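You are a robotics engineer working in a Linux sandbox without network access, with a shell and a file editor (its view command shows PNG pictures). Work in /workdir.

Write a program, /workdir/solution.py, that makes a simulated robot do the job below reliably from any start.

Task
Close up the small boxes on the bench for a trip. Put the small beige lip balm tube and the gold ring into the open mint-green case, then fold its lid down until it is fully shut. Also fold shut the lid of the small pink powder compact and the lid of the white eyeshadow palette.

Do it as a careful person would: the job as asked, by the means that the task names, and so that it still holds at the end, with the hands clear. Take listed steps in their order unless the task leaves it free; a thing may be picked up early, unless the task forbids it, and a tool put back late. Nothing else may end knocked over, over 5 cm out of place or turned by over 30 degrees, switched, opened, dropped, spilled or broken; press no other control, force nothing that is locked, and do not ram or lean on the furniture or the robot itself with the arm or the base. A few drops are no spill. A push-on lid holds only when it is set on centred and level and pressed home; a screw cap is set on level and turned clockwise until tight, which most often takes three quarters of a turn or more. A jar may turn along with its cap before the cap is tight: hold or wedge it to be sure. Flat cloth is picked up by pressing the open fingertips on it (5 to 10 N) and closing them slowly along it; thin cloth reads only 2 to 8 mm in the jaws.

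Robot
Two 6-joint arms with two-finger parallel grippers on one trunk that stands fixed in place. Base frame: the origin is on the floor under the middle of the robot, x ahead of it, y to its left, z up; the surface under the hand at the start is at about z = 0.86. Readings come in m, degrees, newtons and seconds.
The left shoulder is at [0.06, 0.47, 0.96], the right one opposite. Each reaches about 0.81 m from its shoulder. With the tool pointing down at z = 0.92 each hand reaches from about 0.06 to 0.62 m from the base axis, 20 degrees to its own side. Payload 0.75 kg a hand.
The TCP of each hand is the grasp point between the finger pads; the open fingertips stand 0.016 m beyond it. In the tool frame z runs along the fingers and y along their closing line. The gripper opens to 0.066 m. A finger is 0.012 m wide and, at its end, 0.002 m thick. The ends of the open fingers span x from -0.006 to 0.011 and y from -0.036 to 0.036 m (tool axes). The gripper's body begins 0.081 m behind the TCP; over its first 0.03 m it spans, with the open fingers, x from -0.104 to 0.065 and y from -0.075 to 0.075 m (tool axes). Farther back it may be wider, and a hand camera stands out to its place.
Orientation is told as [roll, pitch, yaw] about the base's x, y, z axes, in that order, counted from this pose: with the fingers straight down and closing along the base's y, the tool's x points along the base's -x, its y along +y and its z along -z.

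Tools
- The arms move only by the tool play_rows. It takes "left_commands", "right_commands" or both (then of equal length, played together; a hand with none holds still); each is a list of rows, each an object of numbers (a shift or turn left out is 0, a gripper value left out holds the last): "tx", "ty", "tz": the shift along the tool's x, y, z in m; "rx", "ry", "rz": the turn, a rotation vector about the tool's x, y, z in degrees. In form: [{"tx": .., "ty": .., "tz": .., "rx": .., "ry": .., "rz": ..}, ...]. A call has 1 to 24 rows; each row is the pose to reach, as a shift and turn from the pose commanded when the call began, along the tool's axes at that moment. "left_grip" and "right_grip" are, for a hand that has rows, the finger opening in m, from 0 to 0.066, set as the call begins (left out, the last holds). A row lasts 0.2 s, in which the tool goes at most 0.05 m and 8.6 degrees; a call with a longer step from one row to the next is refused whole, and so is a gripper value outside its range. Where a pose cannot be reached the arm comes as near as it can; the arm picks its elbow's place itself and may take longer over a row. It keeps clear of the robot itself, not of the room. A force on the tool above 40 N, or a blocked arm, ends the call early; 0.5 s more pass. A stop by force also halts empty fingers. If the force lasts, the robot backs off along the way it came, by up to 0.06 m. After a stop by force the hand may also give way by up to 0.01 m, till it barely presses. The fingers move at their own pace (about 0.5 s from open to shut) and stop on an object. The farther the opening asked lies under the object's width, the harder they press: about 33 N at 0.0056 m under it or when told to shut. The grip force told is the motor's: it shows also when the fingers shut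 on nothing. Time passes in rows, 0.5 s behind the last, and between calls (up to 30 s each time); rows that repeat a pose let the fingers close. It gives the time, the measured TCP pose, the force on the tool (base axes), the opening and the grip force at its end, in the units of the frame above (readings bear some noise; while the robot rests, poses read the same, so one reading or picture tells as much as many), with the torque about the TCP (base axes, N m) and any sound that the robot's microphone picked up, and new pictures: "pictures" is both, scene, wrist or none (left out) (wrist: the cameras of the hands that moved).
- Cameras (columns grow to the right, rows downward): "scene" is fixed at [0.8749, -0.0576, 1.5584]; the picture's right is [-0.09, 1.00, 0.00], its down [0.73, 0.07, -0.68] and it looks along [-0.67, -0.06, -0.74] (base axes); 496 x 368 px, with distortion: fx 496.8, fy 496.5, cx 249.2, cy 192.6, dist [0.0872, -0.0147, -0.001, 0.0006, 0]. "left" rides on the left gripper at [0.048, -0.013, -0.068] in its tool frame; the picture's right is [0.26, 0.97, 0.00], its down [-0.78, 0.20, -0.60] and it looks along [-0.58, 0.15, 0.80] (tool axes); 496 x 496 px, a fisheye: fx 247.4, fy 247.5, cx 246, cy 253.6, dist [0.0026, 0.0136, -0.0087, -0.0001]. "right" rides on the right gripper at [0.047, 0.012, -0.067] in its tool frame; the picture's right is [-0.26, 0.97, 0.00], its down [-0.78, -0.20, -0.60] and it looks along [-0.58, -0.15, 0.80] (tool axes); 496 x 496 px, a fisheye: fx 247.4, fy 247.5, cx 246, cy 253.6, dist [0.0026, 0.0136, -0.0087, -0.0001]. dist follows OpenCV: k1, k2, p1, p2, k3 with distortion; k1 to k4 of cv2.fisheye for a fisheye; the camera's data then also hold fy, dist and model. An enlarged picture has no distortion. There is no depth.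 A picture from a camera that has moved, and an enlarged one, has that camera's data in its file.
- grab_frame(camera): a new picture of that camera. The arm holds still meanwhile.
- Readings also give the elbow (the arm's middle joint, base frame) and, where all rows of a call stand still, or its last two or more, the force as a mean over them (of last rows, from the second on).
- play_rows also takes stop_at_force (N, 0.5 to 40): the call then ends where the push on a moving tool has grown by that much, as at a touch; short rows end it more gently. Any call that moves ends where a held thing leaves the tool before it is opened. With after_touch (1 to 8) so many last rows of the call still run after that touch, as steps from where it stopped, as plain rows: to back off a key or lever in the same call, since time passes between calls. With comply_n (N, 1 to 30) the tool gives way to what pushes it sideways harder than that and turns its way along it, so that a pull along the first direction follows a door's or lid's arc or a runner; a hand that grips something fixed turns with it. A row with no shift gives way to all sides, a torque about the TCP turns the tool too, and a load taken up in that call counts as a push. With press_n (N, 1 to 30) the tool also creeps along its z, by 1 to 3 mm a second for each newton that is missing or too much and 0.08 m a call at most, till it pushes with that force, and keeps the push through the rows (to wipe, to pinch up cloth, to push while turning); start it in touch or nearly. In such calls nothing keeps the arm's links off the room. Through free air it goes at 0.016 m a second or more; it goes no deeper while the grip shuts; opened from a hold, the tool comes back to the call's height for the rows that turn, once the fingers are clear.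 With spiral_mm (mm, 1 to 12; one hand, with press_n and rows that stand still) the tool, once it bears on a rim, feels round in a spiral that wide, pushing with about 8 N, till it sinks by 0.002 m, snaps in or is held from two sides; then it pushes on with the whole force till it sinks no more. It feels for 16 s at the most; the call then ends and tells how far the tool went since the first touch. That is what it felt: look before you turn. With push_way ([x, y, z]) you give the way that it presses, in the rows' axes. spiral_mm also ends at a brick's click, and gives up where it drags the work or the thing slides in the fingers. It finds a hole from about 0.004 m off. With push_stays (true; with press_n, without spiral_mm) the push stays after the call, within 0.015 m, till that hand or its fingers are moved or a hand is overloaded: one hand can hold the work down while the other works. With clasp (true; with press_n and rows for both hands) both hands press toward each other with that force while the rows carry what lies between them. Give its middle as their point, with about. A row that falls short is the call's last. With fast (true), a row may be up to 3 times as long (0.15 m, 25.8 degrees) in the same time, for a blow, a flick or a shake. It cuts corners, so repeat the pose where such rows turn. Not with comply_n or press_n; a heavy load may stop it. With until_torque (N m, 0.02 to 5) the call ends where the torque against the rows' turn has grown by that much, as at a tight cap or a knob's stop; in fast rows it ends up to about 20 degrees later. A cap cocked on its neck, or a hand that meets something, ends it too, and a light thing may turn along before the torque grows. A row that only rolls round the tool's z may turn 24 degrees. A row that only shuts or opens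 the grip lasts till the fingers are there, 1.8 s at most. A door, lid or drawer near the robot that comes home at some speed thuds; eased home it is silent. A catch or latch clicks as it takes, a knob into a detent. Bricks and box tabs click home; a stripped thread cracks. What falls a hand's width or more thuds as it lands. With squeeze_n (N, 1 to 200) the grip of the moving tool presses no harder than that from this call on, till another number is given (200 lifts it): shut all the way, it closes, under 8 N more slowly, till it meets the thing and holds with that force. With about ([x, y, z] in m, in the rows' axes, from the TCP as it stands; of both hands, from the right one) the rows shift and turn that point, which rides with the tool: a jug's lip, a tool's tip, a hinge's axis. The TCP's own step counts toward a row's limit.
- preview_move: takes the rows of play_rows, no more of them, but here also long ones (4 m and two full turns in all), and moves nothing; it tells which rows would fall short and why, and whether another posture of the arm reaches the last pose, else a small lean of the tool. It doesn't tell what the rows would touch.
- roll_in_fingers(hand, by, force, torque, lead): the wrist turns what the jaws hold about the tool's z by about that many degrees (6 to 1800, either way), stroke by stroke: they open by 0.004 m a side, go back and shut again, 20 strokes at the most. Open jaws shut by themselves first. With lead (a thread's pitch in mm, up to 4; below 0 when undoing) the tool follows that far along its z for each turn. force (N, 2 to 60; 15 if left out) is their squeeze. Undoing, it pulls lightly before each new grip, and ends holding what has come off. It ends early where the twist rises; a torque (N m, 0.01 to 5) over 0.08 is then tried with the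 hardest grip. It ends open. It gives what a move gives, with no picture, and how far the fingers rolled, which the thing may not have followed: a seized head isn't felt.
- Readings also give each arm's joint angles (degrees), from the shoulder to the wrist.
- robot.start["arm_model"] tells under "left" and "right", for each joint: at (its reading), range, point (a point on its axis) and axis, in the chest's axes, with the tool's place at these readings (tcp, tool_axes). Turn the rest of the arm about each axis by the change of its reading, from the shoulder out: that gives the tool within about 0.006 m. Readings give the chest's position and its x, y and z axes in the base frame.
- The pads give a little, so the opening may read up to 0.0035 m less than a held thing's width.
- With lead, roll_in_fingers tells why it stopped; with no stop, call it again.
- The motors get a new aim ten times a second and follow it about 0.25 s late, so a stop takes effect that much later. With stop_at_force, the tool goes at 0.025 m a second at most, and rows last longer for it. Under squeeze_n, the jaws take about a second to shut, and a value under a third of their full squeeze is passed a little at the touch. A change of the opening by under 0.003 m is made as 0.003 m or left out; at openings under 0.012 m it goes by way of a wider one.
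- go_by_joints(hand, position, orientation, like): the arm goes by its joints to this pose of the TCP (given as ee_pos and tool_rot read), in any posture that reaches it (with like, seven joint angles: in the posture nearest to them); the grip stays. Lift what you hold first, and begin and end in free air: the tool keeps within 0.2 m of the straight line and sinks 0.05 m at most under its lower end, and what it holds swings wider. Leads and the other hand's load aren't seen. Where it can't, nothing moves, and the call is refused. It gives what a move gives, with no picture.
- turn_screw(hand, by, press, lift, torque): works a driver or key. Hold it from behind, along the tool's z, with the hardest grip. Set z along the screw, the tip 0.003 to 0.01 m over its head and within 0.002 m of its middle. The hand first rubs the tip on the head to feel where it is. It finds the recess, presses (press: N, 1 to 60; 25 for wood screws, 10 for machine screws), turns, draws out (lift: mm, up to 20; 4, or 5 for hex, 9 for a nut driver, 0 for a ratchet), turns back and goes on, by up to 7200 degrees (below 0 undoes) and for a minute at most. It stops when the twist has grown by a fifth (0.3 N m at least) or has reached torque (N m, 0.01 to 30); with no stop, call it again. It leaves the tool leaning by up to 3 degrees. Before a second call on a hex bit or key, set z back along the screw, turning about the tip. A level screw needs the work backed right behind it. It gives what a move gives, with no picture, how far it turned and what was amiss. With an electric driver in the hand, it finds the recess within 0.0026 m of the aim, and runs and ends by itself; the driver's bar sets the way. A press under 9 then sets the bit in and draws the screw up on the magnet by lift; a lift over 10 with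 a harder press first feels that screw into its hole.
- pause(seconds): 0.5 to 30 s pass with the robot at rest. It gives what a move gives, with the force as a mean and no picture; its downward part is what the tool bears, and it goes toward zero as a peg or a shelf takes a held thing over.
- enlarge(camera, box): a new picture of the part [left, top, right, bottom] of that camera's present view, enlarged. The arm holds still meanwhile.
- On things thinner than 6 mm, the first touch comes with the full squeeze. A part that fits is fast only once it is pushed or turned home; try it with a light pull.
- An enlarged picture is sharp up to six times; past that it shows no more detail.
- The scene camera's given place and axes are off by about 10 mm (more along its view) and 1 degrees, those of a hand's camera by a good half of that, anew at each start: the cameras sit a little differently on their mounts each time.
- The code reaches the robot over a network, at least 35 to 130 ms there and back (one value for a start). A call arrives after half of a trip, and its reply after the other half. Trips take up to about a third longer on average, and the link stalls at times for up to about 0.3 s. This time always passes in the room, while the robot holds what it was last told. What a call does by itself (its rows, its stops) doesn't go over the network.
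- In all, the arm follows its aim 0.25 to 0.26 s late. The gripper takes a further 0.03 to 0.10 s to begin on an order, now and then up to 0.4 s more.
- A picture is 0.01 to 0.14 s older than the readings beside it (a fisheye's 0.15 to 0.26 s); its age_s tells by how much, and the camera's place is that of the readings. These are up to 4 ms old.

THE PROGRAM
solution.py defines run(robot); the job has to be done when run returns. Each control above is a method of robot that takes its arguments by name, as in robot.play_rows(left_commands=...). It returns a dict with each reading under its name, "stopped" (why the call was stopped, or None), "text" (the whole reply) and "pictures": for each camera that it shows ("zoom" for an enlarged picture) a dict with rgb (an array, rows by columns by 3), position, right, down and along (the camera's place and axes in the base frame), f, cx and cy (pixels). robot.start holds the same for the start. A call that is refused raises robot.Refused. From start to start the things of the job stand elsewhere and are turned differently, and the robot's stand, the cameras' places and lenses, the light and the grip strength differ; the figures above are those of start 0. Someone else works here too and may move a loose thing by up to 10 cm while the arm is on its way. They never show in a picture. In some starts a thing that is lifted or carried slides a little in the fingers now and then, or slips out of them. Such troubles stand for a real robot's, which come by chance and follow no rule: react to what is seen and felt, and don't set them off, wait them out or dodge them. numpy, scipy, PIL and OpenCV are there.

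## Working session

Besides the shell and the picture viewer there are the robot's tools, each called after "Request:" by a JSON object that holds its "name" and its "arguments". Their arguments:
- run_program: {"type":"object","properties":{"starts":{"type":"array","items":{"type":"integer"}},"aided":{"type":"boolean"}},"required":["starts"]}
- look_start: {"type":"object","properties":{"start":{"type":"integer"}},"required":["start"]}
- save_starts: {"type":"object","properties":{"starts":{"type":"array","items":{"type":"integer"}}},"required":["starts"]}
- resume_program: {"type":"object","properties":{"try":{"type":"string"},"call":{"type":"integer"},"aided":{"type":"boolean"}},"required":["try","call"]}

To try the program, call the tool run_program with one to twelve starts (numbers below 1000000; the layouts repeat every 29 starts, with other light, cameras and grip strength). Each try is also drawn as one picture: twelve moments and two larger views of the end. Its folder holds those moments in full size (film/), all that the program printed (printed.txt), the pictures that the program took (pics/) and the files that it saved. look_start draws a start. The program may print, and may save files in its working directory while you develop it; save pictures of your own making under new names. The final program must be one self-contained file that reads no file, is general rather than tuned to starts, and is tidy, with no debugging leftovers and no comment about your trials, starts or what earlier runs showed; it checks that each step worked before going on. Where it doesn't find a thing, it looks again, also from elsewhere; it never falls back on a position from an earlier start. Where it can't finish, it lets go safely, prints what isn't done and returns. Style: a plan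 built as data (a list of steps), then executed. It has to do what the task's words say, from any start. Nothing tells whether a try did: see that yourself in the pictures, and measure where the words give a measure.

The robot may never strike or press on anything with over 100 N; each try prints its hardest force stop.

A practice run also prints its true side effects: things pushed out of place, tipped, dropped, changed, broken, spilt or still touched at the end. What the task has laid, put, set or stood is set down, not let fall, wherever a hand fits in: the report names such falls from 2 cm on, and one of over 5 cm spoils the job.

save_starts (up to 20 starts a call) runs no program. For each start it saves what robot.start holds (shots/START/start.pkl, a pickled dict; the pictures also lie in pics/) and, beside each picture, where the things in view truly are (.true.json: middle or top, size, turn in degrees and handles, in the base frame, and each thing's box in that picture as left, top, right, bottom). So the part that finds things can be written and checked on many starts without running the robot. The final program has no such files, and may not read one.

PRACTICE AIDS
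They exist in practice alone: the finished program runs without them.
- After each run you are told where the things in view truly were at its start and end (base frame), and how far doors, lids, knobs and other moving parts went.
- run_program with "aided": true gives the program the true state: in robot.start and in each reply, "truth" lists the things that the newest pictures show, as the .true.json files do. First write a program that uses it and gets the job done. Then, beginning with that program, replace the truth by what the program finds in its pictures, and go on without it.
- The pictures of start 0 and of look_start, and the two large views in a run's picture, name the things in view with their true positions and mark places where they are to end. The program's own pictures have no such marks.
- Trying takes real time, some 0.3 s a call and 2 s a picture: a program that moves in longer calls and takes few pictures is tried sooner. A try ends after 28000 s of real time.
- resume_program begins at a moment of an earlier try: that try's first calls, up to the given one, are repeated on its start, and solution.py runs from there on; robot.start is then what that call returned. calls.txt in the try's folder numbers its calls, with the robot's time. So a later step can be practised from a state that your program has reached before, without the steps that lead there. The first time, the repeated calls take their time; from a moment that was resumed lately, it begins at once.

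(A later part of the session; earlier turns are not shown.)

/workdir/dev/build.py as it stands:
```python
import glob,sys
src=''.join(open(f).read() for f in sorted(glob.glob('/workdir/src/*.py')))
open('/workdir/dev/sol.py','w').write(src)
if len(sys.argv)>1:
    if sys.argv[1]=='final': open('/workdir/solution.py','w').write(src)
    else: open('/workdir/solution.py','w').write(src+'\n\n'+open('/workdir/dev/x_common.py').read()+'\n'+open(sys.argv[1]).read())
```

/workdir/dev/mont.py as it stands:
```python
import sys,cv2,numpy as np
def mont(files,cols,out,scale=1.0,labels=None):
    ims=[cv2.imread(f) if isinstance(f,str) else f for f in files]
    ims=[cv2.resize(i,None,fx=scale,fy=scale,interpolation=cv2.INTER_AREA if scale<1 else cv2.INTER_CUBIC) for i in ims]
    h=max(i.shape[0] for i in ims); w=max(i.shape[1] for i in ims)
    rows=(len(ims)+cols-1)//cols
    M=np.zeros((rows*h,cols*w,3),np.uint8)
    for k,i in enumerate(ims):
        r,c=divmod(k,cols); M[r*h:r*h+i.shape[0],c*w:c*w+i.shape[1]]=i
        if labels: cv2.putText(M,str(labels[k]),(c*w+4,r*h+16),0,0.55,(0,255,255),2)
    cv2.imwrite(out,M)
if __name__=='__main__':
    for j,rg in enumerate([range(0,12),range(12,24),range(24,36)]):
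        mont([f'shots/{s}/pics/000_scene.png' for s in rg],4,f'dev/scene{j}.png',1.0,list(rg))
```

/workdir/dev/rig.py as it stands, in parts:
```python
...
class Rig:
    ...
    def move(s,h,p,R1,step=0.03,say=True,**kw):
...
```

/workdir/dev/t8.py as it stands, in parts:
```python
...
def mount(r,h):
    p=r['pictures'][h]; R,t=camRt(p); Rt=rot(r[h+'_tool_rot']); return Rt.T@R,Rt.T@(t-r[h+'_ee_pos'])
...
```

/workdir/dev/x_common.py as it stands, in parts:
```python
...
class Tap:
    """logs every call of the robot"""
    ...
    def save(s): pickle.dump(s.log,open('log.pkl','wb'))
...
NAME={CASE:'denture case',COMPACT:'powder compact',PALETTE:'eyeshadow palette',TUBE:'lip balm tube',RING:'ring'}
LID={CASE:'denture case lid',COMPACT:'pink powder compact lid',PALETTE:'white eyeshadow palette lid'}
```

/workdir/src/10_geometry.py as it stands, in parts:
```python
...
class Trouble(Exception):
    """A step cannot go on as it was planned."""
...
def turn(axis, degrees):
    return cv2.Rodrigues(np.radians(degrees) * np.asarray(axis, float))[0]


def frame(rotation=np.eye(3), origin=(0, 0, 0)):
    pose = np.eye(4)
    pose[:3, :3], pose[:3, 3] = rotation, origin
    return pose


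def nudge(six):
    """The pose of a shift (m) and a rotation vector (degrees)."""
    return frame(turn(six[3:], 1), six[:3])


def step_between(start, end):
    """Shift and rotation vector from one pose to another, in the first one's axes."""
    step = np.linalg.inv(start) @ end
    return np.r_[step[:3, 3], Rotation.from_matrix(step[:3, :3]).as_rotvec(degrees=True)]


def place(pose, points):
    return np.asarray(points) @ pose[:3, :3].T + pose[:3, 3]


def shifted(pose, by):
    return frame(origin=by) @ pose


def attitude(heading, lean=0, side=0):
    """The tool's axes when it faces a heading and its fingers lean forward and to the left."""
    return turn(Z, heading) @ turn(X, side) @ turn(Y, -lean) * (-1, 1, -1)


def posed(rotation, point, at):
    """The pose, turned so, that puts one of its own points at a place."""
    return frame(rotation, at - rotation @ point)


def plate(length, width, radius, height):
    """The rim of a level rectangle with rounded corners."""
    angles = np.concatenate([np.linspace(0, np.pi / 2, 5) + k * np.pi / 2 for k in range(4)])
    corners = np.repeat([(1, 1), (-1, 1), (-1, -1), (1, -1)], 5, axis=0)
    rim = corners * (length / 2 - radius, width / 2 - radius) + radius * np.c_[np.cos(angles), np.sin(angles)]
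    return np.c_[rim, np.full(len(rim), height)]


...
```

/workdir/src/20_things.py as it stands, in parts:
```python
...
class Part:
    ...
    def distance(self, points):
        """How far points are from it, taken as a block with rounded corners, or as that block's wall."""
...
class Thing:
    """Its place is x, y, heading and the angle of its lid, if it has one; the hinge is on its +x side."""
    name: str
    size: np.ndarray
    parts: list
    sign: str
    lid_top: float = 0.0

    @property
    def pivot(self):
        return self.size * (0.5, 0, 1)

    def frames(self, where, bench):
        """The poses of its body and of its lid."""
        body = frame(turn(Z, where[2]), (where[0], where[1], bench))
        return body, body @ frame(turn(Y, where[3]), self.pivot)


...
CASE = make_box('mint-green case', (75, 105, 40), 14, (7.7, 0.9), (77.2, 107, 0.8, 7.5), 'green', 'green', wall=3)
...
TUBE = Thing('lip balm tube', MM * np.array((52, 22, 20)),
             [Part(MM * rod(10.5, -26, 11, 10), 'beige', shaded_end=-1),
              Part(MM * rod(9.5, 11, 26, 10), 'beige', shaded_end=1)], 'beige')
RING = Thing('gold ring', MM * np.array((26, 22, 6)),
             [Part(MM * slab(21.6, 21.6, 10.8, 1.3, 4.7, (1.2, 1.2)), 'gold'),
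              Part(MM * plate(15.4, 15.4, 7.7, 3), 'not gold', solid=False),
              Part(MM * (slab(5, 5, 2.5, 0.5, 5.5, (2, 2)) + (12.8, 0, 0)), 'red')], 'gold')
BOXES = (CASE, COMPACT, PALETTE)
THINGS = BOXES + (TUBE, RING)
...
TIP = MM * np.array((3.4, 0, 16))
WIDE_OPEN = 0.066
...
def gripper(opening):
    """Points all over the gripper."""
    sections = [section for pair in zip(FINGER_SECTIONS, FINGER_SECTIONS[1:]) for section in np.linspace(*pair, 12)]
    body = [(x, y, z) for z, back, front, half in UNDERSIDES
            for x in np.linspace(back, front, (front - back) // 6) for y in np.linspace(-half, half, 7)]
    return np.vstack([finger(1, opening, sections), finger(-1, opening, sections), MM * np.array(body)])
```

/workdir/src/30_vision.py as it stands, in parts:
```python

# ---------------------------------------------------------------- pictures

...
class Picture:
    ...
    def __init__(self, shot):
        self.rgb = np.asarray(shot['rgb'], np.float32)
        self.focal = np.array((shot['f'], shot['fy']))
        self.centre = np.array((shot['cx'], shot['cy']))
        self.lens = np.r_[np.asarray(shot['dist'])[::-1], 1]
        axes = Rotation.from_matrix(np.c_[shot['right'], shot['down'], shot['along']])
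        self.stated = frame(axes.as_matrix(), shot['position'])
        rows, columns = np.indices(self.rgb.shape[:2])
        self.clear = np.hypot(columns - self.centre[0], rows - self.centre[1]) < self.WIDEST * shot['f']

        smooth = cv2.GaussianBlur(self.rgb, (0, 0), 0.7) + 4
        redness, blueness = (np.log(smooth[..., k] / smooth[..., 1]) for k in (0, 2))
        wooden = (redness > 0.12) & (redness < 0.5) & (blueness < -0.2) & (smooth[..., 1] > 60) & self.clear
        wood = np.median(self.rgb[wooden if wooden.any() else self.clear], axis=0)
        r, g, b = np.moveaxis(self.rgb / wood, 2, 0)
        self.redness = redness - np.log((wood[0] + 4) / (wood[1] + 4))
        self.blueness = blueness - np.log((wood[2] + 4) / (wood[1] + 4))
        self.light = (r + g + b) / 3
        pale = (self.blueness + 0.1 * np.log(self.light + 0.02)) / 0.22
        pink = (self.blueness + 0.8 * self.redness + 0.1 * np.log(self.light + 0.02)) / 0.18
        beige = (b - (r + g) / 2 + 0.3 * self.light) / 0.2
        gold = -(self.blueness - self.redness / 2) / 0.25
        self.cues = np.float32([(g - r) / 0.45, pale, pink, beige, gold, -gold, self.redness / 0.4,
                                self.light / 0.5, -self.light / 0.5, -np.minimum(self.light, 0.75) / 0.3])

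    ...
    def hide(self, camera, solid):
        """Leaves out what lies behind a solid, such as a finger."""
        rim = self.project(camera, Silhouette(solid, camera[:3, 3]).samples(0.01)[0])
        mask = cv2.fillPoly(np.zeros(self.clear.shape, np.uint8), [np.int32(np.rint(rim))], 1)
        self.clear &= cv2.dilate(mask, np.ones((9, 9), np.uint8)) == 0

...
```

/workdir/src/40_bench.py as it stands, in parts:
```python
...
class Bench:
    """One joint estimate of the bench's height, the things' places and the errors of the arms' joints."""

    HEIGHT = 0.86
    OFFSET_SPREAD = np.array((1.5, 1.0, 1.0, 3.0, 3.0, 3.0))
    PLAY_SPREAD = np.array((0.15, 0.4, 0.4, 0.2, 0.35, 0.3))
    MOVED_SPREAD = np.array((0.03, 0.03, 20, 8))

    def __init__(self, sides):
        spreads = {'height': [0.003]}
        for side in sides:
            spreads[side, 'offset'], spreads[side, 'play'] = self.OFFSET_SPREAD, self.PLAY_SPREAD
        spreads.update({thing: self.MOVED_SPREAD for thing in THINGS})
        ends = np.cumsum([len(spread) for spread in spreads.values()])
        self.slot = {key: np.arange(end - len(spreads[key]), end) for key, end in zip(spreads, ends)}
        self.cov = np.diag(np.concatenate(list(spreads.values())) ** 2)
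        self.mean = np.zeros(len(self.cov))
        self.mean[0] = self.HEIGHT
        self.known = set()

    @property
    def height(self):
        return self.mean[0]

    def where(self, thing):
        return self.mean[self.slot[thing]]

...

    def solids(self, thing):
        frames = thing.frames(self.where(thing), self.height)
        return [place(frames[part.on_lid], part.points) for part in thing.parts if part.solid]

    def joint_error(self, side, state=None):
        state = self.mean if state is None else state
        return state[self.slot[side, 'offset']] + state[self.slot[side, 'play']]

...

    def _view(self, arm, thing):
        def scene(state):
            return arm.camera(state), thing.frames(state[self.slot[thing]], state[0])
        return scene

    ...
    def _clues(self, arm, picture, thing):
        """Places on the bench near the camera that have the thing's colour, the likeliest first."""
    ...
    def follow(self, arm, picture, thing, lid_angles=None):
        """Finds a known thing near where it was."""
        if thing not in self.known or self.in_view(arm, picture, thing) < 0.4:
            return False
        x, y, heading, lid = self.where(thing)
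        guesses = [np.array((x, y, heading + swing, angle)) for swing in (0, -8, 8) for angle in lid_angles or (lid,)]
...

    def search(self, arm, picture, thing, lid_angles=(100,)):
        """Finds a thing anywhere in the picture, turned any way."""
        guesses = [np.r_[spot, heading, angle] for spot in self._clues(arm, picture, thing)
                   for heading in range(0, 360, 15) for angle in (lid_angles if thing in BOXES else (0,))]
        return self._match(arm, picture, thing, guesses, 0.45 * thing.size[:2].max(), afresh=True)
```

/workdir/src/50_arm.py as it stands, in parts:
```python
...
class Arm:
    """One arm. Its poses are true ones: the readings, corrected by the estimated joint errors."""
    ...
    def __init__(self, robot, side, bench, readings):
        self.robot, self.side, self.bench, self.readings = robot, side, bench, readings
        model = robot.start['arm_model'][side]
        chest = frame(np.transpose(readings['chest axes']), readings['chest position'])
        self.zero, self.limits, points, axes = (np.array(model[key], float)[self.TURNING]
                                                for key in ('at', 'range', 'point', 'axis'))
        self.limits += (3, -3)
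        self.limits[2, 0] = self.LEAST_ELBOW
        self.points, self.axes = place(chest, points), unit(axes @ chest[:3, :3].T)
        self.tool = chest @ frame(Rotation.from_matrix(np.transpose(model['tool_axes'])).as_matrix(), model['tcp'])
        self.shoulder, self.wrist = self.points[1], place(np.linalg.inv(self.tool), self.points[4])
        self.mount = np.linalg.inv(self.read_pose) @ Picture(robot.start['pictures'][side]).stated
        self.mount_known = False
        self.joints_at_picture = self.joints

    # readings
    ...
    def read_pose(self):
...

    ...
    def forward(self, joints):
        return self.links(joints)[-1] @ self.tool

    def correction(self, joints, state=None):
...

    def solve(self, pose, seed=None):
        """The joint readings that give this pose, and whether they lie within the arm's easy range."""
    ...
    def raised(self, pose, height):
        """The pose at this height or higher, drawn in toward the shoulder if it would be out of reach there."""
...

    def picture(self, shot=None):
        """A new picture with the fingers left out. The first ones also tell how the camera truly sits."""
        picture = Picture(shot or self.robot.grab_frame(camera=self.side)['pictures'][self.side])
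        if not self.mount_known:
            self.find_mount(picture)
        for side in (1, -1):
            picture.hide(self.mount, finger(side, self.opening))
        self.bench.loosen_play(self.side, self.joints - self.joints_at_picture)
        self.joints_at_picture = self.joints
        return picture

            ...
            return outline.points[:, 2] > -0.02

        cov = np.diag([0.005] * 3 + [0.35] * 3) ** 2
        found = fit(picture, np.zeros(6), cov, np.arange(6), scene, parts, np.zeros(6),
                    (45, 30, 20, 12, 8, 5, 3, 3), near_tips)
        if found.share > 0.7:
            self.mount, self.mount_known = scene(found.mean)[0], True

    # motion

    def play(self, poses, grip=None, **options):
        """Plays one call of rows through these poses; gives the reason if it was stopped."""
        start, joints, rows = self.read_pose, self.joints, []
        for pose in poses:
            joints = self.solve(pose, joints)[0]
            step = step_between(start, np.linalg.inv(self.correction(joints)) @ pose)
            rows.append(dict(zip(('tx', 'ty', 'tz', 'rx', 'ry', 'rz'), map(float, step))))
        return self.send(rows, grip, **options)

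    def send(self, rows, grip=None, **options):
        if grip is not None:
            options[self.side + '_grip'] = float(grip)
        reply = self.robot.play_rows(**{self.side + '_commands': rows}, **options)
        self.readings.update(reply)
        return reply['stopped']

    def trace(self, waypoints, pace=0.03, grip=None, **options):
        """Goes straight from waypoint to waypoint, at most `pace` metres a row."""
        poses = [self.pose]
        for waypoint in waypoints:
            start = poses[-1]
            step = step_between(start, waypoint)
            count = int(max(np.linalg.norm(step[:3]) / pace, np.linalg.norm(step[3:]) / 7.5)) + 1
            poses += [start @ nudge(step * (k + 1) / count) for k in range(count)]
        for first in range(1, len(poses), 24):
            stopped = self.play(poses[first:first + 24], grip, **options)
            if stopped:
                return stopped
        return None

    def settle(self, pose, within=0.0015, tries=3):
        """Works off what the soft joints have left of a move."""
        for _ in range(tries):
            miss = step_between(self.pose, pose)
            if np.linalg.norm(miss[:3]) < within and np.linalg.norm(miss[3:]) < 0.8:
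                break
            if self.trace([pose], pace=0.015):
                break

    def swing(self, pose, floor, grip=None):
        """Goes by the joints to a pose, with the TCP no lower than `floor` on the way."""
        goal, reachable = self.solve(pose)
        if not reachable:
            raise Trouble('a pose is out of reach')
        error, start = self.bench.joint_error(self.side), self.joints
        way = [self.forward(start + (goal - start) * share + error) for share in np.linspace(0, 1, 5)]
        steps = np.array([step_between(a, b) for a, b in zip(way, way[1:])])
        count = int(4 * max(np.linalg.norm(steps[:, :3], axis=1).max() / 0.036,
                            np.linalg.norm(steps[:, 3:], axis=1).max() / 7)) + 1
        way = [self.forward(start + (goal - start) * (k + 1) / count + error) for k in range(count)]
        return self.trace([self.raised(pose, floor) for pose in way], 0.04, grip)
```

```bash
cd /workdir && sed -i 's/self.blueness + 0.8 \* self.redness + 0.1/self.blueness + 0.6 * self.redness + 0.1/' src/30_vision.py && python3 - <<'EOF'
p='src/50_arm.py'; s=open(p).read()
a=s.index('    # motion')
s=s[:a]+'''    # motion

    def send(self, rows, grip=None, **options):
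        if grip is not None:
            options[self.side + '_grip'] = float(grip)
        reply = self.robot.play_rows(**{self.side + '_commands': rows}, **options)
        self.readings.update(reply)
        if reply['stopped']:
            raise Trouble(reply['stopped'])
        return reply

    def play(self, poses, grip=None):
        """Plays one call of rows through these poses."""
        start, joints, rows = self.read_pose, self.joints, []
        for pose in poses:
            joints = self.solve(pose, joints)[0]
            step = step_between(start, np.linalg.inv(self.correction(joints)) @ pose)
            rows.append(dict(zip(('tx', 'ty', 'tz', 'rx', 'ry', 'rz'), map(float, step))))
        self.send(rows, grip)

    def trace(self, waypoints, pace=0.03, grip=None):
        """Goes straight from waypoint to waypoint, at most `pace` metres a row."""
        poses = way_through([self.pose, *waypoints], pace)
        for first in range(0, len(poses), 24):
            self.play(poses[first:first + 24], grip)

    def settle(self, pose, within=0.0015):
        """Goes to a pose near by, and works off what the soft joints leave of the move."""
        for _ in range(4):
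            miss = step_between(self.pose, pose)
            if np.linalg.norm(miss[:3]) < within and np.linalg.norm(miss[3:]) < 1.2:
                return
            self.trace([pose], pace=0.012)
        if np.linalg.norm(step_between(self.pose, pose)[:3]) > 0.006:
            raise Trouble('the hand does not get to its place')

    def swing(self, pose, floor, grip=None):
        """Goes by the joints to a pose, with the TCP no lower than `floor` on the way."""
        start, goal = self.joints, self.solve(pose)[0]
        error, count = self.bench.joint_error(self.side), int(np.abs(goal - start).max() / 5) + 1
        way = [self.forward(joints + error) for joints in np.linspace(start, goal, count + 1)[1:]]
        self.trace([self.raised(pose, floor) for pose in way], 0.04, grip)

    def bear_down(self, force, rows=8):
        """Presses straight down."""
        return self.send([{}] * rows, press_n=force, push_way=(-self.read_pose[2, :3]).tolist())

    def touch_down(self, deepest):
        """Feels its way down until something bears the hand."""
        while self.pose[2, 3] > deepest:
            before = self.pose[2, 3]
            self.bear_down(3)
            if before - self.pose[2, 3] < 0.0015:
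                return
        raise Trouble('nothing is where the hand was to touch down')

    def set_fingers(self, opening, **options):
        self.send([{}] * 4, opening, **options)
'''
s=s.replace('''    def picture(self, shot=None):
        """A new picture with the fingers left out. The first ones also tell how the camera truly sits."""''','''    def picture(self, shot=None):
        """A new picture with the fingers left out. The first one also tells how the camera truly sits."""''')
s=s.replace("if not self.mount_known:\n            self.find_mount","if not self.mount_known and self.opening > 0.06:\n            self.find_mount")
s=s.replace("        self.mount_known = False\n","        self.mount_known = False\n        self.load = None\n")
open(p,'w').write(s)

p='src/10_geometry.py'; s=open(p).read()
s=s.replace('''def place(pose, points):''','''def way_through(waypoints, pace):
    """Poses along straight lines from the first waypoint on, at most `pace` metres and 7.5 degrees apart."""
    poses = []
    for start, end in zip(waypoints, waypoints[1:]):
        step = step_between(start, end)
        count = int(max(np.linalg.norm(step[:3]) / pace, np.linalg.norm(step[3:]) / 7.5)) + 1
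        poses += [start @ nudge(step * (k + 1) / count) for k in range(count)]
    return poses


def place(pose, points):''')
s=s.replace('''def plate(length''','''def resting(pose, points, height):
    """The pose, raised or lowered until the lowest of its points is at this height."""
    return shifted(pose, Z * (height - place(pose, points)[:, 2].min()))


def plate(length''')
open(p,'w').write(s)

p='src/20_things.py'; s=open(p).read()
s=s.replace('''    def frames(self, where, bench):''','''    @property
    def points(self):
        return np.vstack([part.points for part in self.parts if part.solid and not part.on_lid])

    def frames(self, where, bench):''')
open(p,'w').write(s)

p='src/40_bench.py'; s=open(p).read()
a=s.index('    def solids('); b=s.index('    def joint_error(')
s=s[:a]+'''    def clearance(self, points, but=None):
        """How near these points come to the things on the bench."""
        nearest = 1.0
        for thing in self.known - {but}:
            if np.linalg.norm(points[:, :2] - self.where(thing)[:2], axis=1).min() < thing.size.max():
                own = [place(np.linalg.inv(pose), points) for pose in thing.frames(self.where(thing), self.height)]
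                nearest = min([nearest] + [part.distance(own[part.on_lid]).min() for part in thing.parts if part.solid])
        return nearest

'''+s[b:]
open(p,'w').write(s)
EOF
cat > src/60_work.py <<'EOF'


# ---------------------------------------------------------------- the work

@dataclass
class Option:
    """One way to do something: an arm, the poses that it takes, and how much speaks against it."""
    arm: Arm
    poses: list
    awkwardness: float

    @property
    def cost(self):
        return self.awkwardness + max(map(self.arm.strain, self.poses))


def cheapest(options):
    for option in sorted(options, key=lambda option: option.cost):
        if option.cost < 100 and all(option.arm.solve(pose)[1] for pose in option.poses):
            return option
    raise Trouble('no hand can get there')


def crowding(clearance):
    """A cost for coming this near to something."""
    return (max(0.008 - clearance, 0) / 0.003) ** 2 + 100 * (clearance < -0.003)


@dataclass
class Load:
    """A thing in the fingers: its pose in the tool's axes, and the tool's pose where it was taken."""
    thing: Thing
    hold: np.ndarray
    taken_at: np.ndarray

    @property
    def points(self):
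        return place(self.hold, self.thing.points)


class Worker:
    """The two arms at the bench, and what they can do there."""

    TRAVEL = 0.175
    STATIONS = ((0.4, -0.08), (0.4, -0.25), (0.4, 0.08), (0.4, 0.25), (0.28, -0.1), (0.28, 0.1), (0.28, -0.3),
                (0.28, 0.3), (0.52, -0.12), (0.52, 0.12), (0.52, -0.35), (0.52, 0.35))
    CASE_FLOOR = 0.004

    def __init__(self, robot):
        readings = dict(robot.start)
        self.bench = Bench(('left', 'right'))
        self.arms = [Arm(robot, side, self.bench, readings) for side in ('left', 'right')]
        for arm in self.arms:
            arm.picture(robot.start['pictures'][arm.side])
        self.stowed = {}
        self.attempt = 0

    # getting about

    def rise(self, arm):
        floor = self.bench.height + self.TRAVEL
        if arm.pose[2, 3] < floor - 0.01:
            arm.trace([arm.raised(arm.pose, floor)])
        return floor

    def park(self, arm):
        pose = frame(attitude(0), (arm.shoulder[0] + 0.22, 0.9 * arm.shoulder[1], self.bench.height + 0.24))
        if np.linalg.norm(arm.pose[:3, 3] - pose[:3, 3]) > 0.05:
            arm.swing(pose, self.rise(arm), WIDE_OPEN)

    def go(self, arm, pose, grip):
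        """Takes a hand over everything on the bench and down to a pose, once the other hand has made way."""
        self.park(next(other for other in self.arms if other is not arm))
        floor = self.rise(arm)
        arm.swing(arm.raised(pose, floor), floor, grip)
        arm.trace([pose])

    # looking

    def view(self, spot, distance, heading=0):
        """Holds a camera toward a spot on the bench, from about this heading."""
        options = []
        for arm, swing, lean in product(self.arms, range(-60, 61, 15), (12, 20, 28, 36)):
            target = arm.mount[:3, 3] + distance * turn(Y, -5) @ Z
            pose = posed(attitude(heading + swing, lean), target, np.r_[spot, self.bench.height + 0.015])
            options.append(Option(arm, [pose], (swing / 30) ** 2 + (lean / 25) ** 2))
        choice = cheapest(options)
        self.go(choice.arm, choice.poses[0], WIDE_OPEN)
        return choice.arm

    def look(self, arm, wanted, lid_angles=None):
        """Takes a picture and brings the bench up to date; gives the picture if it shows the wanted thing."""
        picture, bench, held = arm.picture(), self.bench, arm.load and arm.load.thing
        if held:
            picture.hide(arm.mount, arm.load.points)
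        seen = bench.follow(arm, picture, wanted, lid_angles) or bench.search(arm, picture, wanted, lid_angles)
        for thing in THINGS:
            if thing not in (wanted, held, *self.stowed) and not bench.follow(arm, picture, thing):
                if thing not in bench.known:
                    bench.search(arm, picture, thing)
        return picture if seen else None

    def survey(self, thing):
        """Looks over the bench from one station after another until it sees the thing."""
        last = self.bench.where(thing)[:2].copy()
        spots = [last] + sorted(self.STATIONS, key=lambda spot: np.linalg.norm(spot - last))
        for spot in spots if thing in self.bench.known else self.STATIONS:
            if self.look(self.view(spot, 0.27, self.other_angle), thing):
                return
        raise Trouble(f'the {thing.name} is not to be seen')

    @property
    def other_angle(self):
        """Each new attempt looks from another side."""
        return (0, 25, -25)[self.attempt % 3]

    def find(self, thing, lid_angles=None):
        """Looks at a thing from near by; gives the arm and its picture."""
        for lost in (thing not in self.bench.known, True):
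            if lost:
                self.survey(thing)
            arm = self.view(self.bench.where(thing)[:2], 0.21, self.other_angle)
            picture = self.look(arm, thing, lid_angles)
            if picture:
                return arm, picture
        raise Trouble(f'the {thing.name} is not to be seen from near by')

    def check_place(self, arm, thing, leeway, lid_angles=None):
        """A last look at a thing that the hand is close to."""
        before = self.bench.where(thing)[:2].copy()
        if not self.look(arm, thing, lid_angles) or np.linalg.norm(self.bench.where(thing)[:2] - before) > leeway:
            raise Trouble(f'the {thing.name} is no longer where it was')

    # putting things into the case

    def grasp_pose(self, thing, swing, lean):
        """The tool's pose with its fingertips on the bench on both sides of a thing."""
        middle = place(self.bench.body(thing), Z * thing.size[2] / 2)
        pose = posed(attitude(self.bench.where(thing)[2] + swing, lean), TIP - Z * (thing.size[2] / 2 - 0.001), middle)
        return resting(pose, gripper(0), self.bench.height)

    def placings(self, arm, load, lean):
        """Ways to set a load down in the free half of the case; each has the pose there and one above the rim."""
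        body, heading = self.bench.body(CASE), self.bench.where(CASE)[2]
        taken = sum(self.stowed.values())
        middle = place(load.hold, Z * load.thing.size[2] / 2)
        points = np.vstack([gripper(load.thing.size[1] + 0.005), load.points])
        for half, ahead, swing, tip, side in product([-np.sign(taken)] if taken else (1, -1), (0, 0.004), (0, -12, 12),
                                                     (0, 8), (0, -10, 10, -20, 20)):
            pose = posed(attitude(heading + swing, lean + tip, side), middle, place(body, (ahead, half * 0.017, 0)))
            pose = resting(pose, points, self.bench.height + self.CASE_FLOOR)
            above = shifted(pose, Z * (CASE.size[2] - self.CASE_FLOOR + 0.008))
            clearance = self.bench.clearance(place(pose, points), but=load.thing)
            yield Option(arm, [pose, above], crowding(clearance) + (swing / 20) ** 2 + (tip / 7) ** 2 + (side / 12) ** 2)

    def pick(self, thing):
        """Takes a thing with the hand and the lean that also suit the case; gives both."""
        bench, opening, options = self.bench, thing.size[1] + 0.026, {}
        for arm, lean in product(self.arms, (12, 18, 24)):
            pose = self.grasp_pose(thing, 0, lean)
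            load = Load(thing, np.linalg.inv(pose) @ bench.body(thing), pose)
            later = min(option.cost for option in self.placings(arm, load, lean))
            for swing in thing.grasps:
                pose = self.grasp_pose(thing, swing, lean)
                turning = 1 - np.cos(np.radians(bench.where(thing)[2] + swing - bench.where(CASE)[2]))
                cost = later + turning + (lean / 24) ** 2 + crowding(bench.clearance(place(pose, gripper(opening)), thing))
                options[swing, lean, arm] = Option(arm, [pose, shifted(pose, Z * 0.06)], cost)
        choice = cheapest(options.values())
        swing, lean, arm = next(key for key, option in options.items() if option is choice)
        self.go(arm, choice.poses[1], WIDE_OPEN)
        self.check_place(arm, thing, 0.03)
        arm.settle(shifted(self.grasp_pose(thing, swing, lean), Z * 0.028), within=0.003)
        self.check_place(arm, thing, 0.012)
        pose = self.grasp_pose(thing, swing, lean)
        arm.set_fingers(opening)
        arm.settle(shifted(pose, Z * 0.008))
        arm.touch_down(pose[2, 3] - 0.015)
        self.note('down', arm, pose)
        arm.set_fingers(0, squeeze_n=15)
        arm.set_fingers(0)
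        arm.load = Load(thing, np.linalg.inv(pose) @ bench.body(thing), pose)
        self.check_hold(arm)
        return arm, lean

    def check_hold(self, arm):
        if not -0.006 < arm.opening - arm.load.thing.size[1] < 0.006:
            raise Trouble(f'the fingers do not hold the {arm.load.thing.name}')

    def carry(self, arm, pose):
        """Takes the load across to a pose, as low as the things on the way allow."""
        points = np.vstack([gripper(arm.load.thing.size[1]), arm.load.points])
        for extra in (0, 0.045, 0.085):
            ends = [arm.raised(end, pose[2, 3] + extra) for end in (arm.pose, pose)]
            if all(self.bench.clearance(place(on_way, points), arm.load.thing) > 0.003
                   for on_way in way_through(ends, 0.01)):
                break
        arm.settle(ends[0], within=0.004)
        arm.trace([ends[1], pose], pace=0.02)
        self.check_hold(arm)

    def let_go(self, arm):
        arm.set_fingers(arm.opening + 0.008, squeeze_n=200)
        arm.load = None

    def stow(self, thing):
        self.find(thing)
        arm, lean = self.pick(thing)
        above = cheapest(self.placings(arm, arm.load, lean)).poses[1]
        self.carry(arm, shifted(above, -0.07 * self.bench.body(CASE)[:3, 0]))
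        self.note('porch', arm, above)
        self.check_place(arm, CASE, 0.03)
        self.carry(arm, cheapest(self.placings(arm, arm.load, lean)).poses[1])
        self.check_place(arm, CASE, 0.012)
        pose, above = cheapest(self.placings(arm, arm.load, lean)).poses
        arm.settle(above)
        self.note('above', arm, above)
        arm.settle(shifted(pose, Z * 0.018), within=0.002)
        arm.settle(shifted(pose, Z * 0.008))
        arm.touch_down(pose[2, 3] - 0.015)
        self.note('set', arm, pose)
        if place(arm.pose, arm.load.points)[:, 2].max() > self.bench.height + CASE.size[2]:
            raise Trouble(f'the {thing.name} does not go into the case')
        self.let_go(arm)
        self.bench.known.discard(thing)
        self.stowed[thing] = place(np.linalg.inv(self.bench.body(CASE)), pose[:3, 3])[1]
        arm.trace([shifted(pose, Z * 0.015), above], pace=0.012)

    # shutting lids

    def on_lid(self, box, rotation, angle, gap=0.0):
        """The pose, turned so, in which the shut fingers just touch the back of a lid near its free edge."""
        lid = self.bench.body(box) @ frame(turn(Y, angle), box.pivot)
        pose = posed(rotation, TIP, place(lid, (0.012 - box.size[0], 0, box.lid_top)))
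        points = place(np.linalg.inv(lid) @ pose, gripper(0))
        over_lid = (points[:, 0] > -box.size[0] - 0.003) & (np.abs(points[:, 1]) < box.size[1] / 2)
        return shifted(pose, lid[:3, 2] * (box.lid_top + gap - points[over_lid, 2].min()))

    def lid_option(self, box, angle, gap, height):
        """How best to hold the hand against a lid at this angle: the arm, and the tool's axes."""
        options = []
        for arm, swing, lean in product(self.arms, range(-60, 61, 15), range(10, 46, 7)):
            pose = self.on_lid(box, attitude(swing, lean), angle, gap)
            clearance = self.bench.clearance(place(pose, gripper(0)), but=box)
            options.append(Option(arm, [pose, shifted(pose, Z * height)],
                                  (swing / 40) ** 2 + (lean / 25) ** 2 + crowding(clearance)))
        return cheapest(options)

    def fold(self, box):
        """Reaches behind a lid and leads it down along its arc."""
        choice = self.lid_option(box, self.bench.where(box)[3], 0.013, 0.035)
        arm, rotation = choice.arm, choice.poses[0][:3, :3]
        self.go(arm, choice.poses[1], 0)
        self.check_place(arm, box, 0.02)
        angle = self.bench.where(box)[3]
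        behind = self.on_lid(box, rotation, angle, 0.013)
        arm.settle(shifted(behind, Z * 0.03), within=0.003)
        arm.settle(behind, within=0.002)
        self.note('behind', arm, behind)
        for angles in np.array_split(np.linspace(angle, 4, 21), 3):
            arm.trace([self.on_lid(box, rotation, angle) for angle in angles], pace=0.007)
            self.note('arc', arm, self.on_lid(box, rotation, angles[-1]))
        arm.trace([shifted(arm.pose, Z * 0.03)])
        self.bench.mean[self.bench.slot[box][3]] = 3
        self.bench.unsettle(box)

    def press(self, box, forces):
        """Presses a lid home near its free edge."""
        choice = self.lid_option(box, 3, 0, 0.03)
        arm, rotation = choice.arm, choice.poses[0][:3, :3]
        self.go(arm, choice.poses[1], 0)
        self.check_place(arm, box, 0.02)
        pose = self.on_lid(box, rotation, 3)
        arm.settle(shifted(pose, Z * 0.008))
        arm.touch_down(pose[2, 3] - 0.02)
        self.note('touch', arm, pose)
        for force in forces:
            arm.bear_down(force)
            self.note(f'press {force}', arm, pose)
        arm.trace([shifted(pose, Z * 0.03)], pace=0.012)
        self.bench.unsettle(box)

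    def note(self, *args):
        pass
EOF
python3 - <<'EOF'
p='/workdir/src/20_things.py'; s=open(p).read()
s=s.replace("    lid_top: float = 0.0\n","    lid_top: float = 0.0\n    grasps: tuple = ()\n")
s=s.replace("shaded_end=1)], 'beige')","shaded_end=1)], 'beige', grasps=(0, 180))")
s=s.replace("'red')], 'gold')","'red')], 'gold',\n             grasps=(0, 20, -20, 40, -40, 180, 160, -160, 140, -140))")
open(p,'w').write(s)
p='/workdir/src/40_bench.py'; s=open(p).read()
s=s.replace('''    def _view(self''','''    def unsettle(self, thing):
        """A thing that was touched may have shifted."""
        self.cov[self.slot[thing], self.slot[thing]] += (self.MOVED_SPREAD / 4) ** 2

    def _view(self''')
s=s.replace("def search(self, arm, picture, thing, lid_angles=(100,)):","def search(self, arm, picture, thing, lid_angles=None):")
s=s.replace('''        guesses = [np.r_[spot, heading, angle] for spot in self._clues(arm, picture, thing)
                   for heading in range(0, 360, 15) for angle in (lid_angles if thing in BOXES else (0,))]''','''        guesses = [np.r_[spot, heading, angle] for spot in self._clues(arm, picture, thing)
                   for heading in range(0, 360, 15) for angle in lid_angles or (self.where(thing)[3],)]''')
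s=s.replace("        self.mean[0] = self.HEIGHT\n","        self.mean[0] = self.HEIGHT\n        self.mean[[self.slot[box][3] for box in BOXES]] = self.OPEN_LID\n")
s=s.replace("    HEIGHT = 0.86\n","    HEIGHT, OPEN_LID = 0.86, 100\n")
open(p,'w').write(s)
EOF
cat >> dev/x_common.py <<'EOF'
def wrap(a): return (a+180)%360-180
class Noisy(Worker):
    def __init__(s,robot): s.tap=robot; super().__init__(robot)
    def note(s,tag,arm,pose):
        e=(arm.pose[:3,3]-pose[:3,3])*1000; r=s.tap.log[-1][2]
        print(f'  [{len(s.tap.log)-1}] {tag} {arm.side} off',e.round(1),'F',arm.readings[arm.side+'_wrist_force'],'open',arm.opening,'elb',arm.joints[2])
    def look(s,arm,wanted,lid_angles=None):
        r=super().look(arm,wanted,lid_angles); o=f'[{len(s.tap.log)-1}] look {arm.side} {wanted.name[:8]} {"ok" if r else "NO"} h{(s.bench.height-.86)*1000:.1f}'
        for th in THINGS:
            t=s.tap.truth.get(NAME[th])
            if th in s.bench.known and t and (th is wanted or len(s.tap.log)<25):
                w=s.bench.where(th); o+=f' |{NAME[th][:3]} {(w[0]-t["centre"][0])*1000:.0f} {(w[1]-t["centre"][1])*1000:.0f} h{wrap(w[2]):.0f}'+(f' lid {w[3]:.1f}/{s.tap.truth.get(LID[th],{}).get("now")}' if th in LID else '')
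        print(o); return r
EOF
cat > dev/x3.py <<'EOF'
def run(robot):
    robot=Tap(robot); w=Noisy(robot)
    try:
        w.find(CASE)
        for th in(TUBE,RING):
            w.stow(th); w.find(CASE)
        for box in BOXES:
            w.find(box); w.fold(box); w.find(box,(3,30,60,100))
            sd=70 if w.bench.where(box)[1]<0 else -70
            w.look(w.view(w.bench.where(box)[:2],0.17,sd),box)
            w.press(box,(8,12,16,20,24)); w.find(box)
            w.look(w.view(w.bench.where(box)[:2],0.17,sd),box)
        for a in w.arms: w.park(a)
    finally: robot.save()
EOF
python3 dev/build.py dev/x3.py && python3 -c "import solution"
```

```text
(no output)
```

Request:
{"name": "run_program", "arguments": {"starts": [3], "aided": true}}

```text
start 3: the program crashed; ended at 59 s after 32 calls; force stops 0; side effects: none; picture: runs/008_start3/film.png
truly, at the start (base frame, m): lip balm tube middle [0.3, -0.082, 0.87], turned -90.0 degrees; denture case middle [0.4, 0.0, 0.88], turned -90.0 degrees; ring middle [0.308, 0.08, 0.863], turned -90.0 degrees; denture case lid middle [0.448, 0.0, 0.938], turned to 100.0 degrees (shut 0.0, open 105.0); pink powder compact lid middle [0.439, -0.2, 0.901], turned to 100.0 degrees (shut 0.0, open 115.0); white eyeshadow palette lid middle [0.444, 0.2, 0.905], turned to 100.0 degrees (shut 0.0, open 115.0); powder compact middle [0.4, -0.2, 0.865], turned -90.0 degrees; eyeshadow palette middle [0.4, 0.2, 0.865], turned -90.0 degrees; measuring jug middle [0.568, -0.07, 0.925], turned -120.0 degrees; straightening brush middle [0.549, 0.175, 0.877], turned -84.0 degrees; straightening brush switch middle [0.544, 0.23, 0.89], slid to 0.0 (shut 0.0, open 0.012); gel brush middle [0.525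, -0.245, 0.865], turned -86.0 degrees; honey wax tin middle [0.621, -0.244, 0.89], turned -110.0 degrees; pendant middle [0.655, 0.11, 0.864], turned 82.0 degrees
truly, at the end (base frame, m): lip balm tube middle [0.3, -0.082, 0.87], turned -90.0 degrees; denture case middle [0.4, 0.0, 0.88], turned -90.0 degrees; ring middle [0.308, 0.08, 0.863], turned -90.0 degrees; denture case lid middle [0.448, 0.0, 0.938], turned to 100.0 degrees (shut 0.0, open 105.0); pink powder compact lid middle [0.439, -0.2, 0.901], turned to 100.0 degrees (shut 0.0, open 115.0); white eyeshadow palette lid middle [0.444, 0.2, 0.905], turned to 100.0 degrees (shut 0.0, open 115.0); powder compact middle [0.4, -0.2, 0.865], turned -90.0 degrees; measuring jug middle [0.568, -0.07, 0.925], turned -120.0 degrees; gel brush middle [0.525, -0.245, 0.865], turned -86.0 degrees; eyeshadow palette middle [0.4, 0.2, 0.865], turned -90.0 degrees; curling wand middle [0.545, 0.535, 0.877], turned 93.0 degrees; straightening brush switch middle [0.544, 0.23, 0.89], slid to 0.0 (shut 0.0, open 0.012); straightening brush middle [0.549, 0.175, 0.877], turned -84.0 degrees; honey wax tin middle [0.621, -0.244, 0.89], turned -110.0 degrees; heated roller middle [0.65, 0.27, 0.891], turned -90.0 degrees
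truly, parts that move: denture case lid turns from 0 (shut) to 105 (open) degrees: 100 at the start, 100 to 100 on the way, 100 at the end; pink powder compact lid turns from 0 (shut) to 115 (open) degrees: 100 at the start, 100 to 100 on the way, 100 at the end; white eyeshadow palette lid turns from 0 (shut) to 115 (open) degrees: 100 at the start, 100 to 100 on the way, 100 at the end; straightening brush switch slides from 0 (shut) to 12 (open) mm: 0 at the start, 0 to 0 on the way, 0 at the end; ultrasonic start button slides from 0 (shut) to 3 (open) mm: -0 at the start, -0 to -0 on the way, -0 at the end; buffing bit turns from 0 (shut) to 360 (open) degrees: 0 at the start, 0 to 0 on the way, 0 at the end; nail buffer switch slides from 0 (shut) to 12 (open) mm: 0 at the start, 0 to 0 on the way, 0 at the end
[4] look right mint-gre ok h-0.1 |den 1 -5 h-0 lid 99.8/100.0 |pow -1 -6 h-1 lid 100.5/100.0 |rin 4 -6 h175
[7] look right mint-gre ok h0.4 |den 1 -5 h1 lid 99.5/100.0 |pow 4 -5 h0 lid 100.2/100.0 |rin 3 -7 h176
[11] look right lip balm ok h0.6 |den 1 -5 h1 lid 99.4/100.0 |pow 3 -5 h1 lid 100.3/100.0 |lip 88 226 h1 |rin 2 -7 h175
[15] look left lip balm NO h0.4 |den -1 -5 h1 lid 99.5/100.0 |pow 2 -5 h1 lid 100.4/100.0 |eye -3 -5 h1 lid 100.0/100.0 |lip 86 226 h1 |rin 1 -7 h175
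[19] look left lip balm NO h1.4 |den -1 -5 h1 lid 99.4/100.0 |pow 2 -5 h1 lid 100.3/100.0 |eye -4 -5 h1 lid 100.1/100.0 |lip 85 226 h1 |rin 1 -5 h-177
[22] look left lip balm NO h1.4 |den -2 -4 h1 lid 99.4/100.0 |pow 2 -4 h1 lid 100.3/100.0 |eye -4 -5 h1 lid 100.1/100.0 |lip 85 226 h1 |rin -0 -5 h-180
[25] look left lip balm NO h1.5 |lip 84 227 h1
[28] look left lip balm ok h1.3 |lip -1 -3 h91
[32] look right lip balm NO h1.3 |lip -3 -3 h91
Traceback (most recent call last):
  File "solution.py", line 1108, in run
    w.stow(th); w.find(CASE)
    ~~~~~~^^^^
  File "solution.py", line 993, in stow
    self.find(thing)
    ~~~~~~~~~^^^^^^^
  File "solution.py", line 913, in find
    raise Trouble(f'the {thing.name} is not to be seen from near by')
<run_path>.Trouble: the lip balm tube is not to be seen from near by
```

```bash
cd /workdir && cat > dev/pics.py <<'EOF'
import sys,glob; sys.path.insert(0,'dev')
from mont import mont
run=glob.glob(f'runs/{sys.argv[1]}')[-1]
f=[glob.glob(f'{run}/pics/{int(k):03d}_*.png')[0] for k in sys.argv[4:]] or [x for x in sorted(glob.glob(run+'/pics/*.png')) if '000_' not in x]
mont(f,int(sys.argv[2]),'dev/m.png',float(sys.argv[3]),[x.split('/')[-1][:5] for x in f])
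EOF
python3 dev/pics.py 008_start3 3 0.9 4 7 11 25 28 32
```

```text
Traceback (most recent call last):
  File "/workdir/dev/pics.py", line 4, in <module>
    f=[glob.glob(f'{run}/pics/{int(k):03d}_*.png')[0] for k in sys.argv[4:]] or [x for x in sorted(glob.glob(run+'/pics/*.png')) if '000_' not in x]
       ~~~~~~~~~~~~~~~~~~~~~~~~~~~~~~~~~~~~~~~~~~~^^^
IndexError: list index out of range
```

View /workdir/dev/m.png

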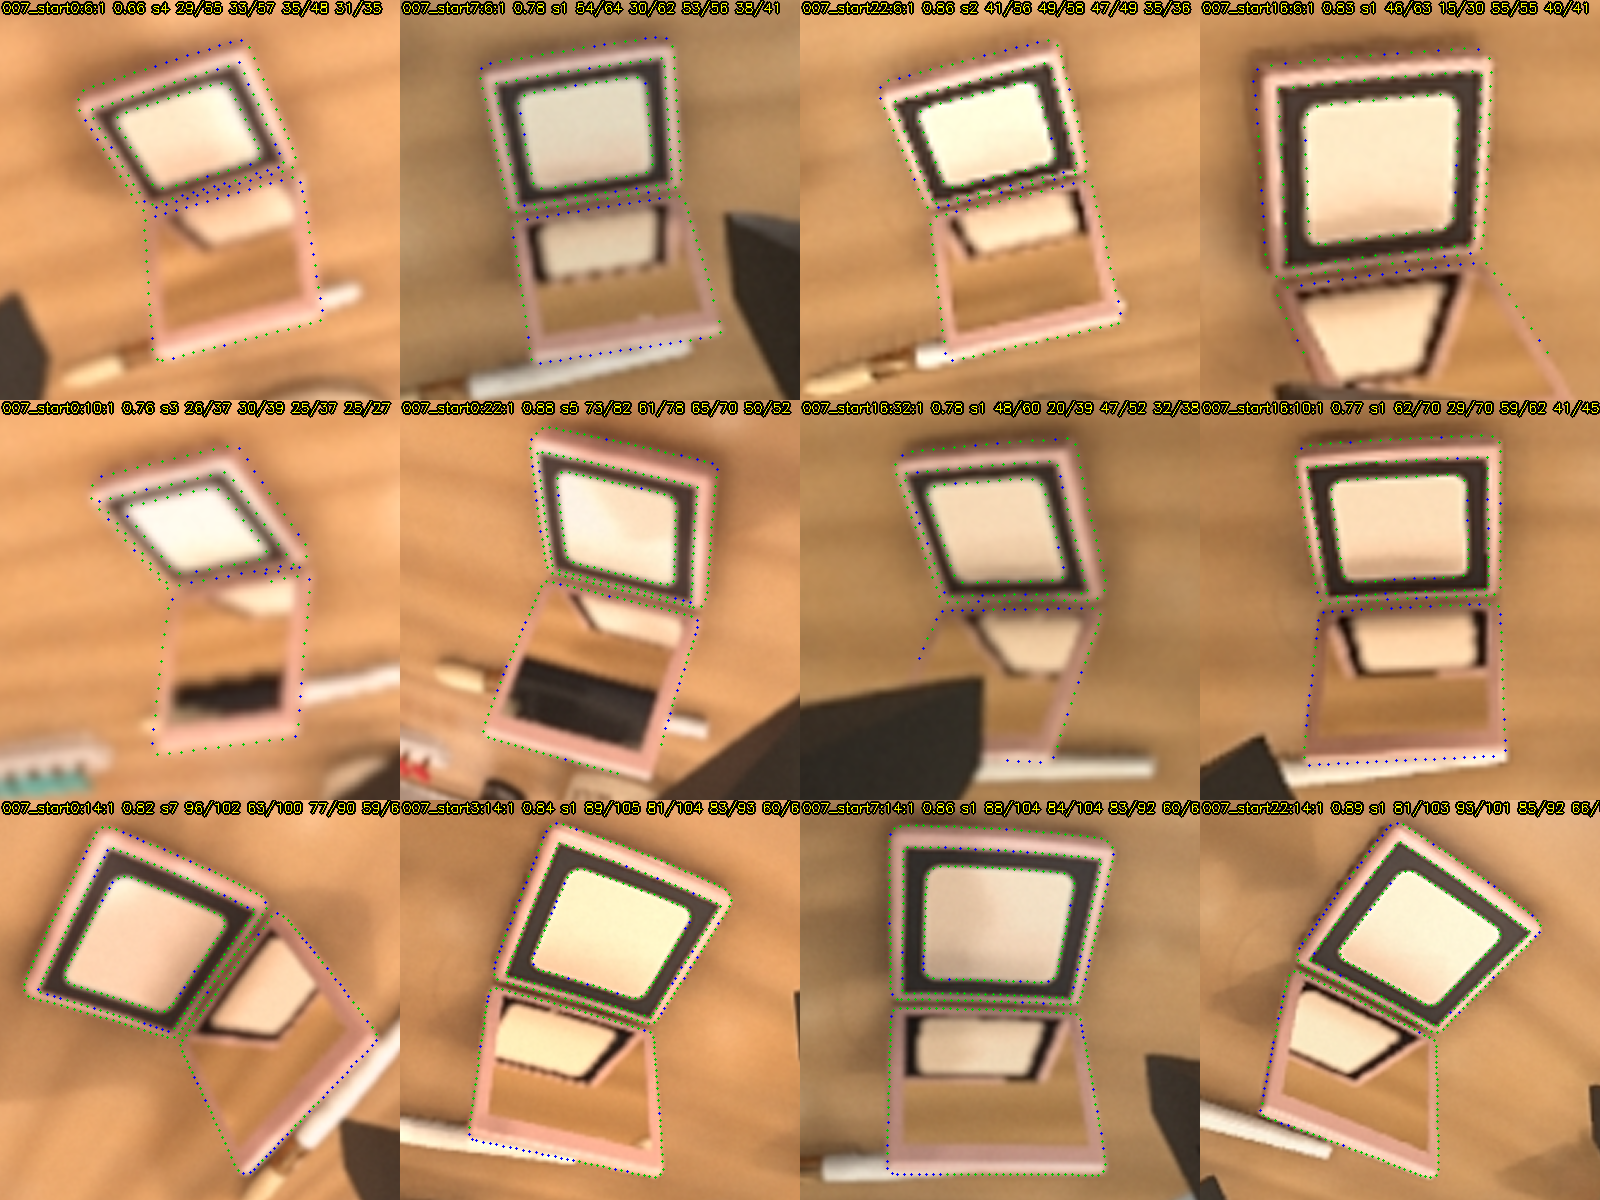

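```bash
cd /workdir && ls runs/008_start3/pics | grep png | tr '\n' ' '; sed -i 's/int(k):03d/int(k)-1:03d/' dev/pics.py; python3 dev/pics.py 008_start3 3 0.9 4 7 11 25 28 32
```

```text
000_left.png 000_right.png 000_scene.png 005_right.png 009_right.png 014_right.png 019_left.png 024_left.png 027_left.png 031_left.png 034_left.png 039_right.png Traceback (most recent call last):
  File "/workdir/dev/pics.py", line 4, in <module>
    f=[glob.glob(f'{run}/pics/{int(k)-1:03d}_*.png')[0] for k in sys.argv[4:]] or [x for x in sorted(glob.glob(run+'/pics/*.png')) if '000_' not in x]
       ~~~~~~~~~~~~~~~~~~~~~~~~~~~~~~~~~~~~~~~~~~~~~^^^
IndexError: list index out of range
```

```bash
cd /workdir && cat > dev/pics.py <<'EOF'
import sys,glob,pickle; sys.path.insert(0,'dev')
import numpy as np
from mont import mont
run=glob.glob(f'runs/{sys.argv[1]}')[-1]; log=pickle.load(open(run+'/log.pkl','rb'))
ks=list(map(int,sys.argv[4:])) or [k for k,e in enumerate(log) if e[0]=='grab_frame']
mont([np.uint8(list(log[k][2]['pictures'].values())[0]['rgb'])[...,::-1].copy() for k in ks],int(sys.argv[2]),'dev/m.png',float(sys.argv[3]),ks)
EOF
python3 dev/pics.py 008_start3 3 0.9 4 7 11 25 28 32; head -8 runs/008_start3/calls.txt | cut -c1-200
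```

```text
1 2.7 s play_rows
2 4.3 s play_rows
3 5.0 s play_rows
4 5.1 s grab_frame
5 15.5 s play_rows
6 16.2 s play_rows
7 16.3 s grab_frame
8 20.7 s play_rows
```

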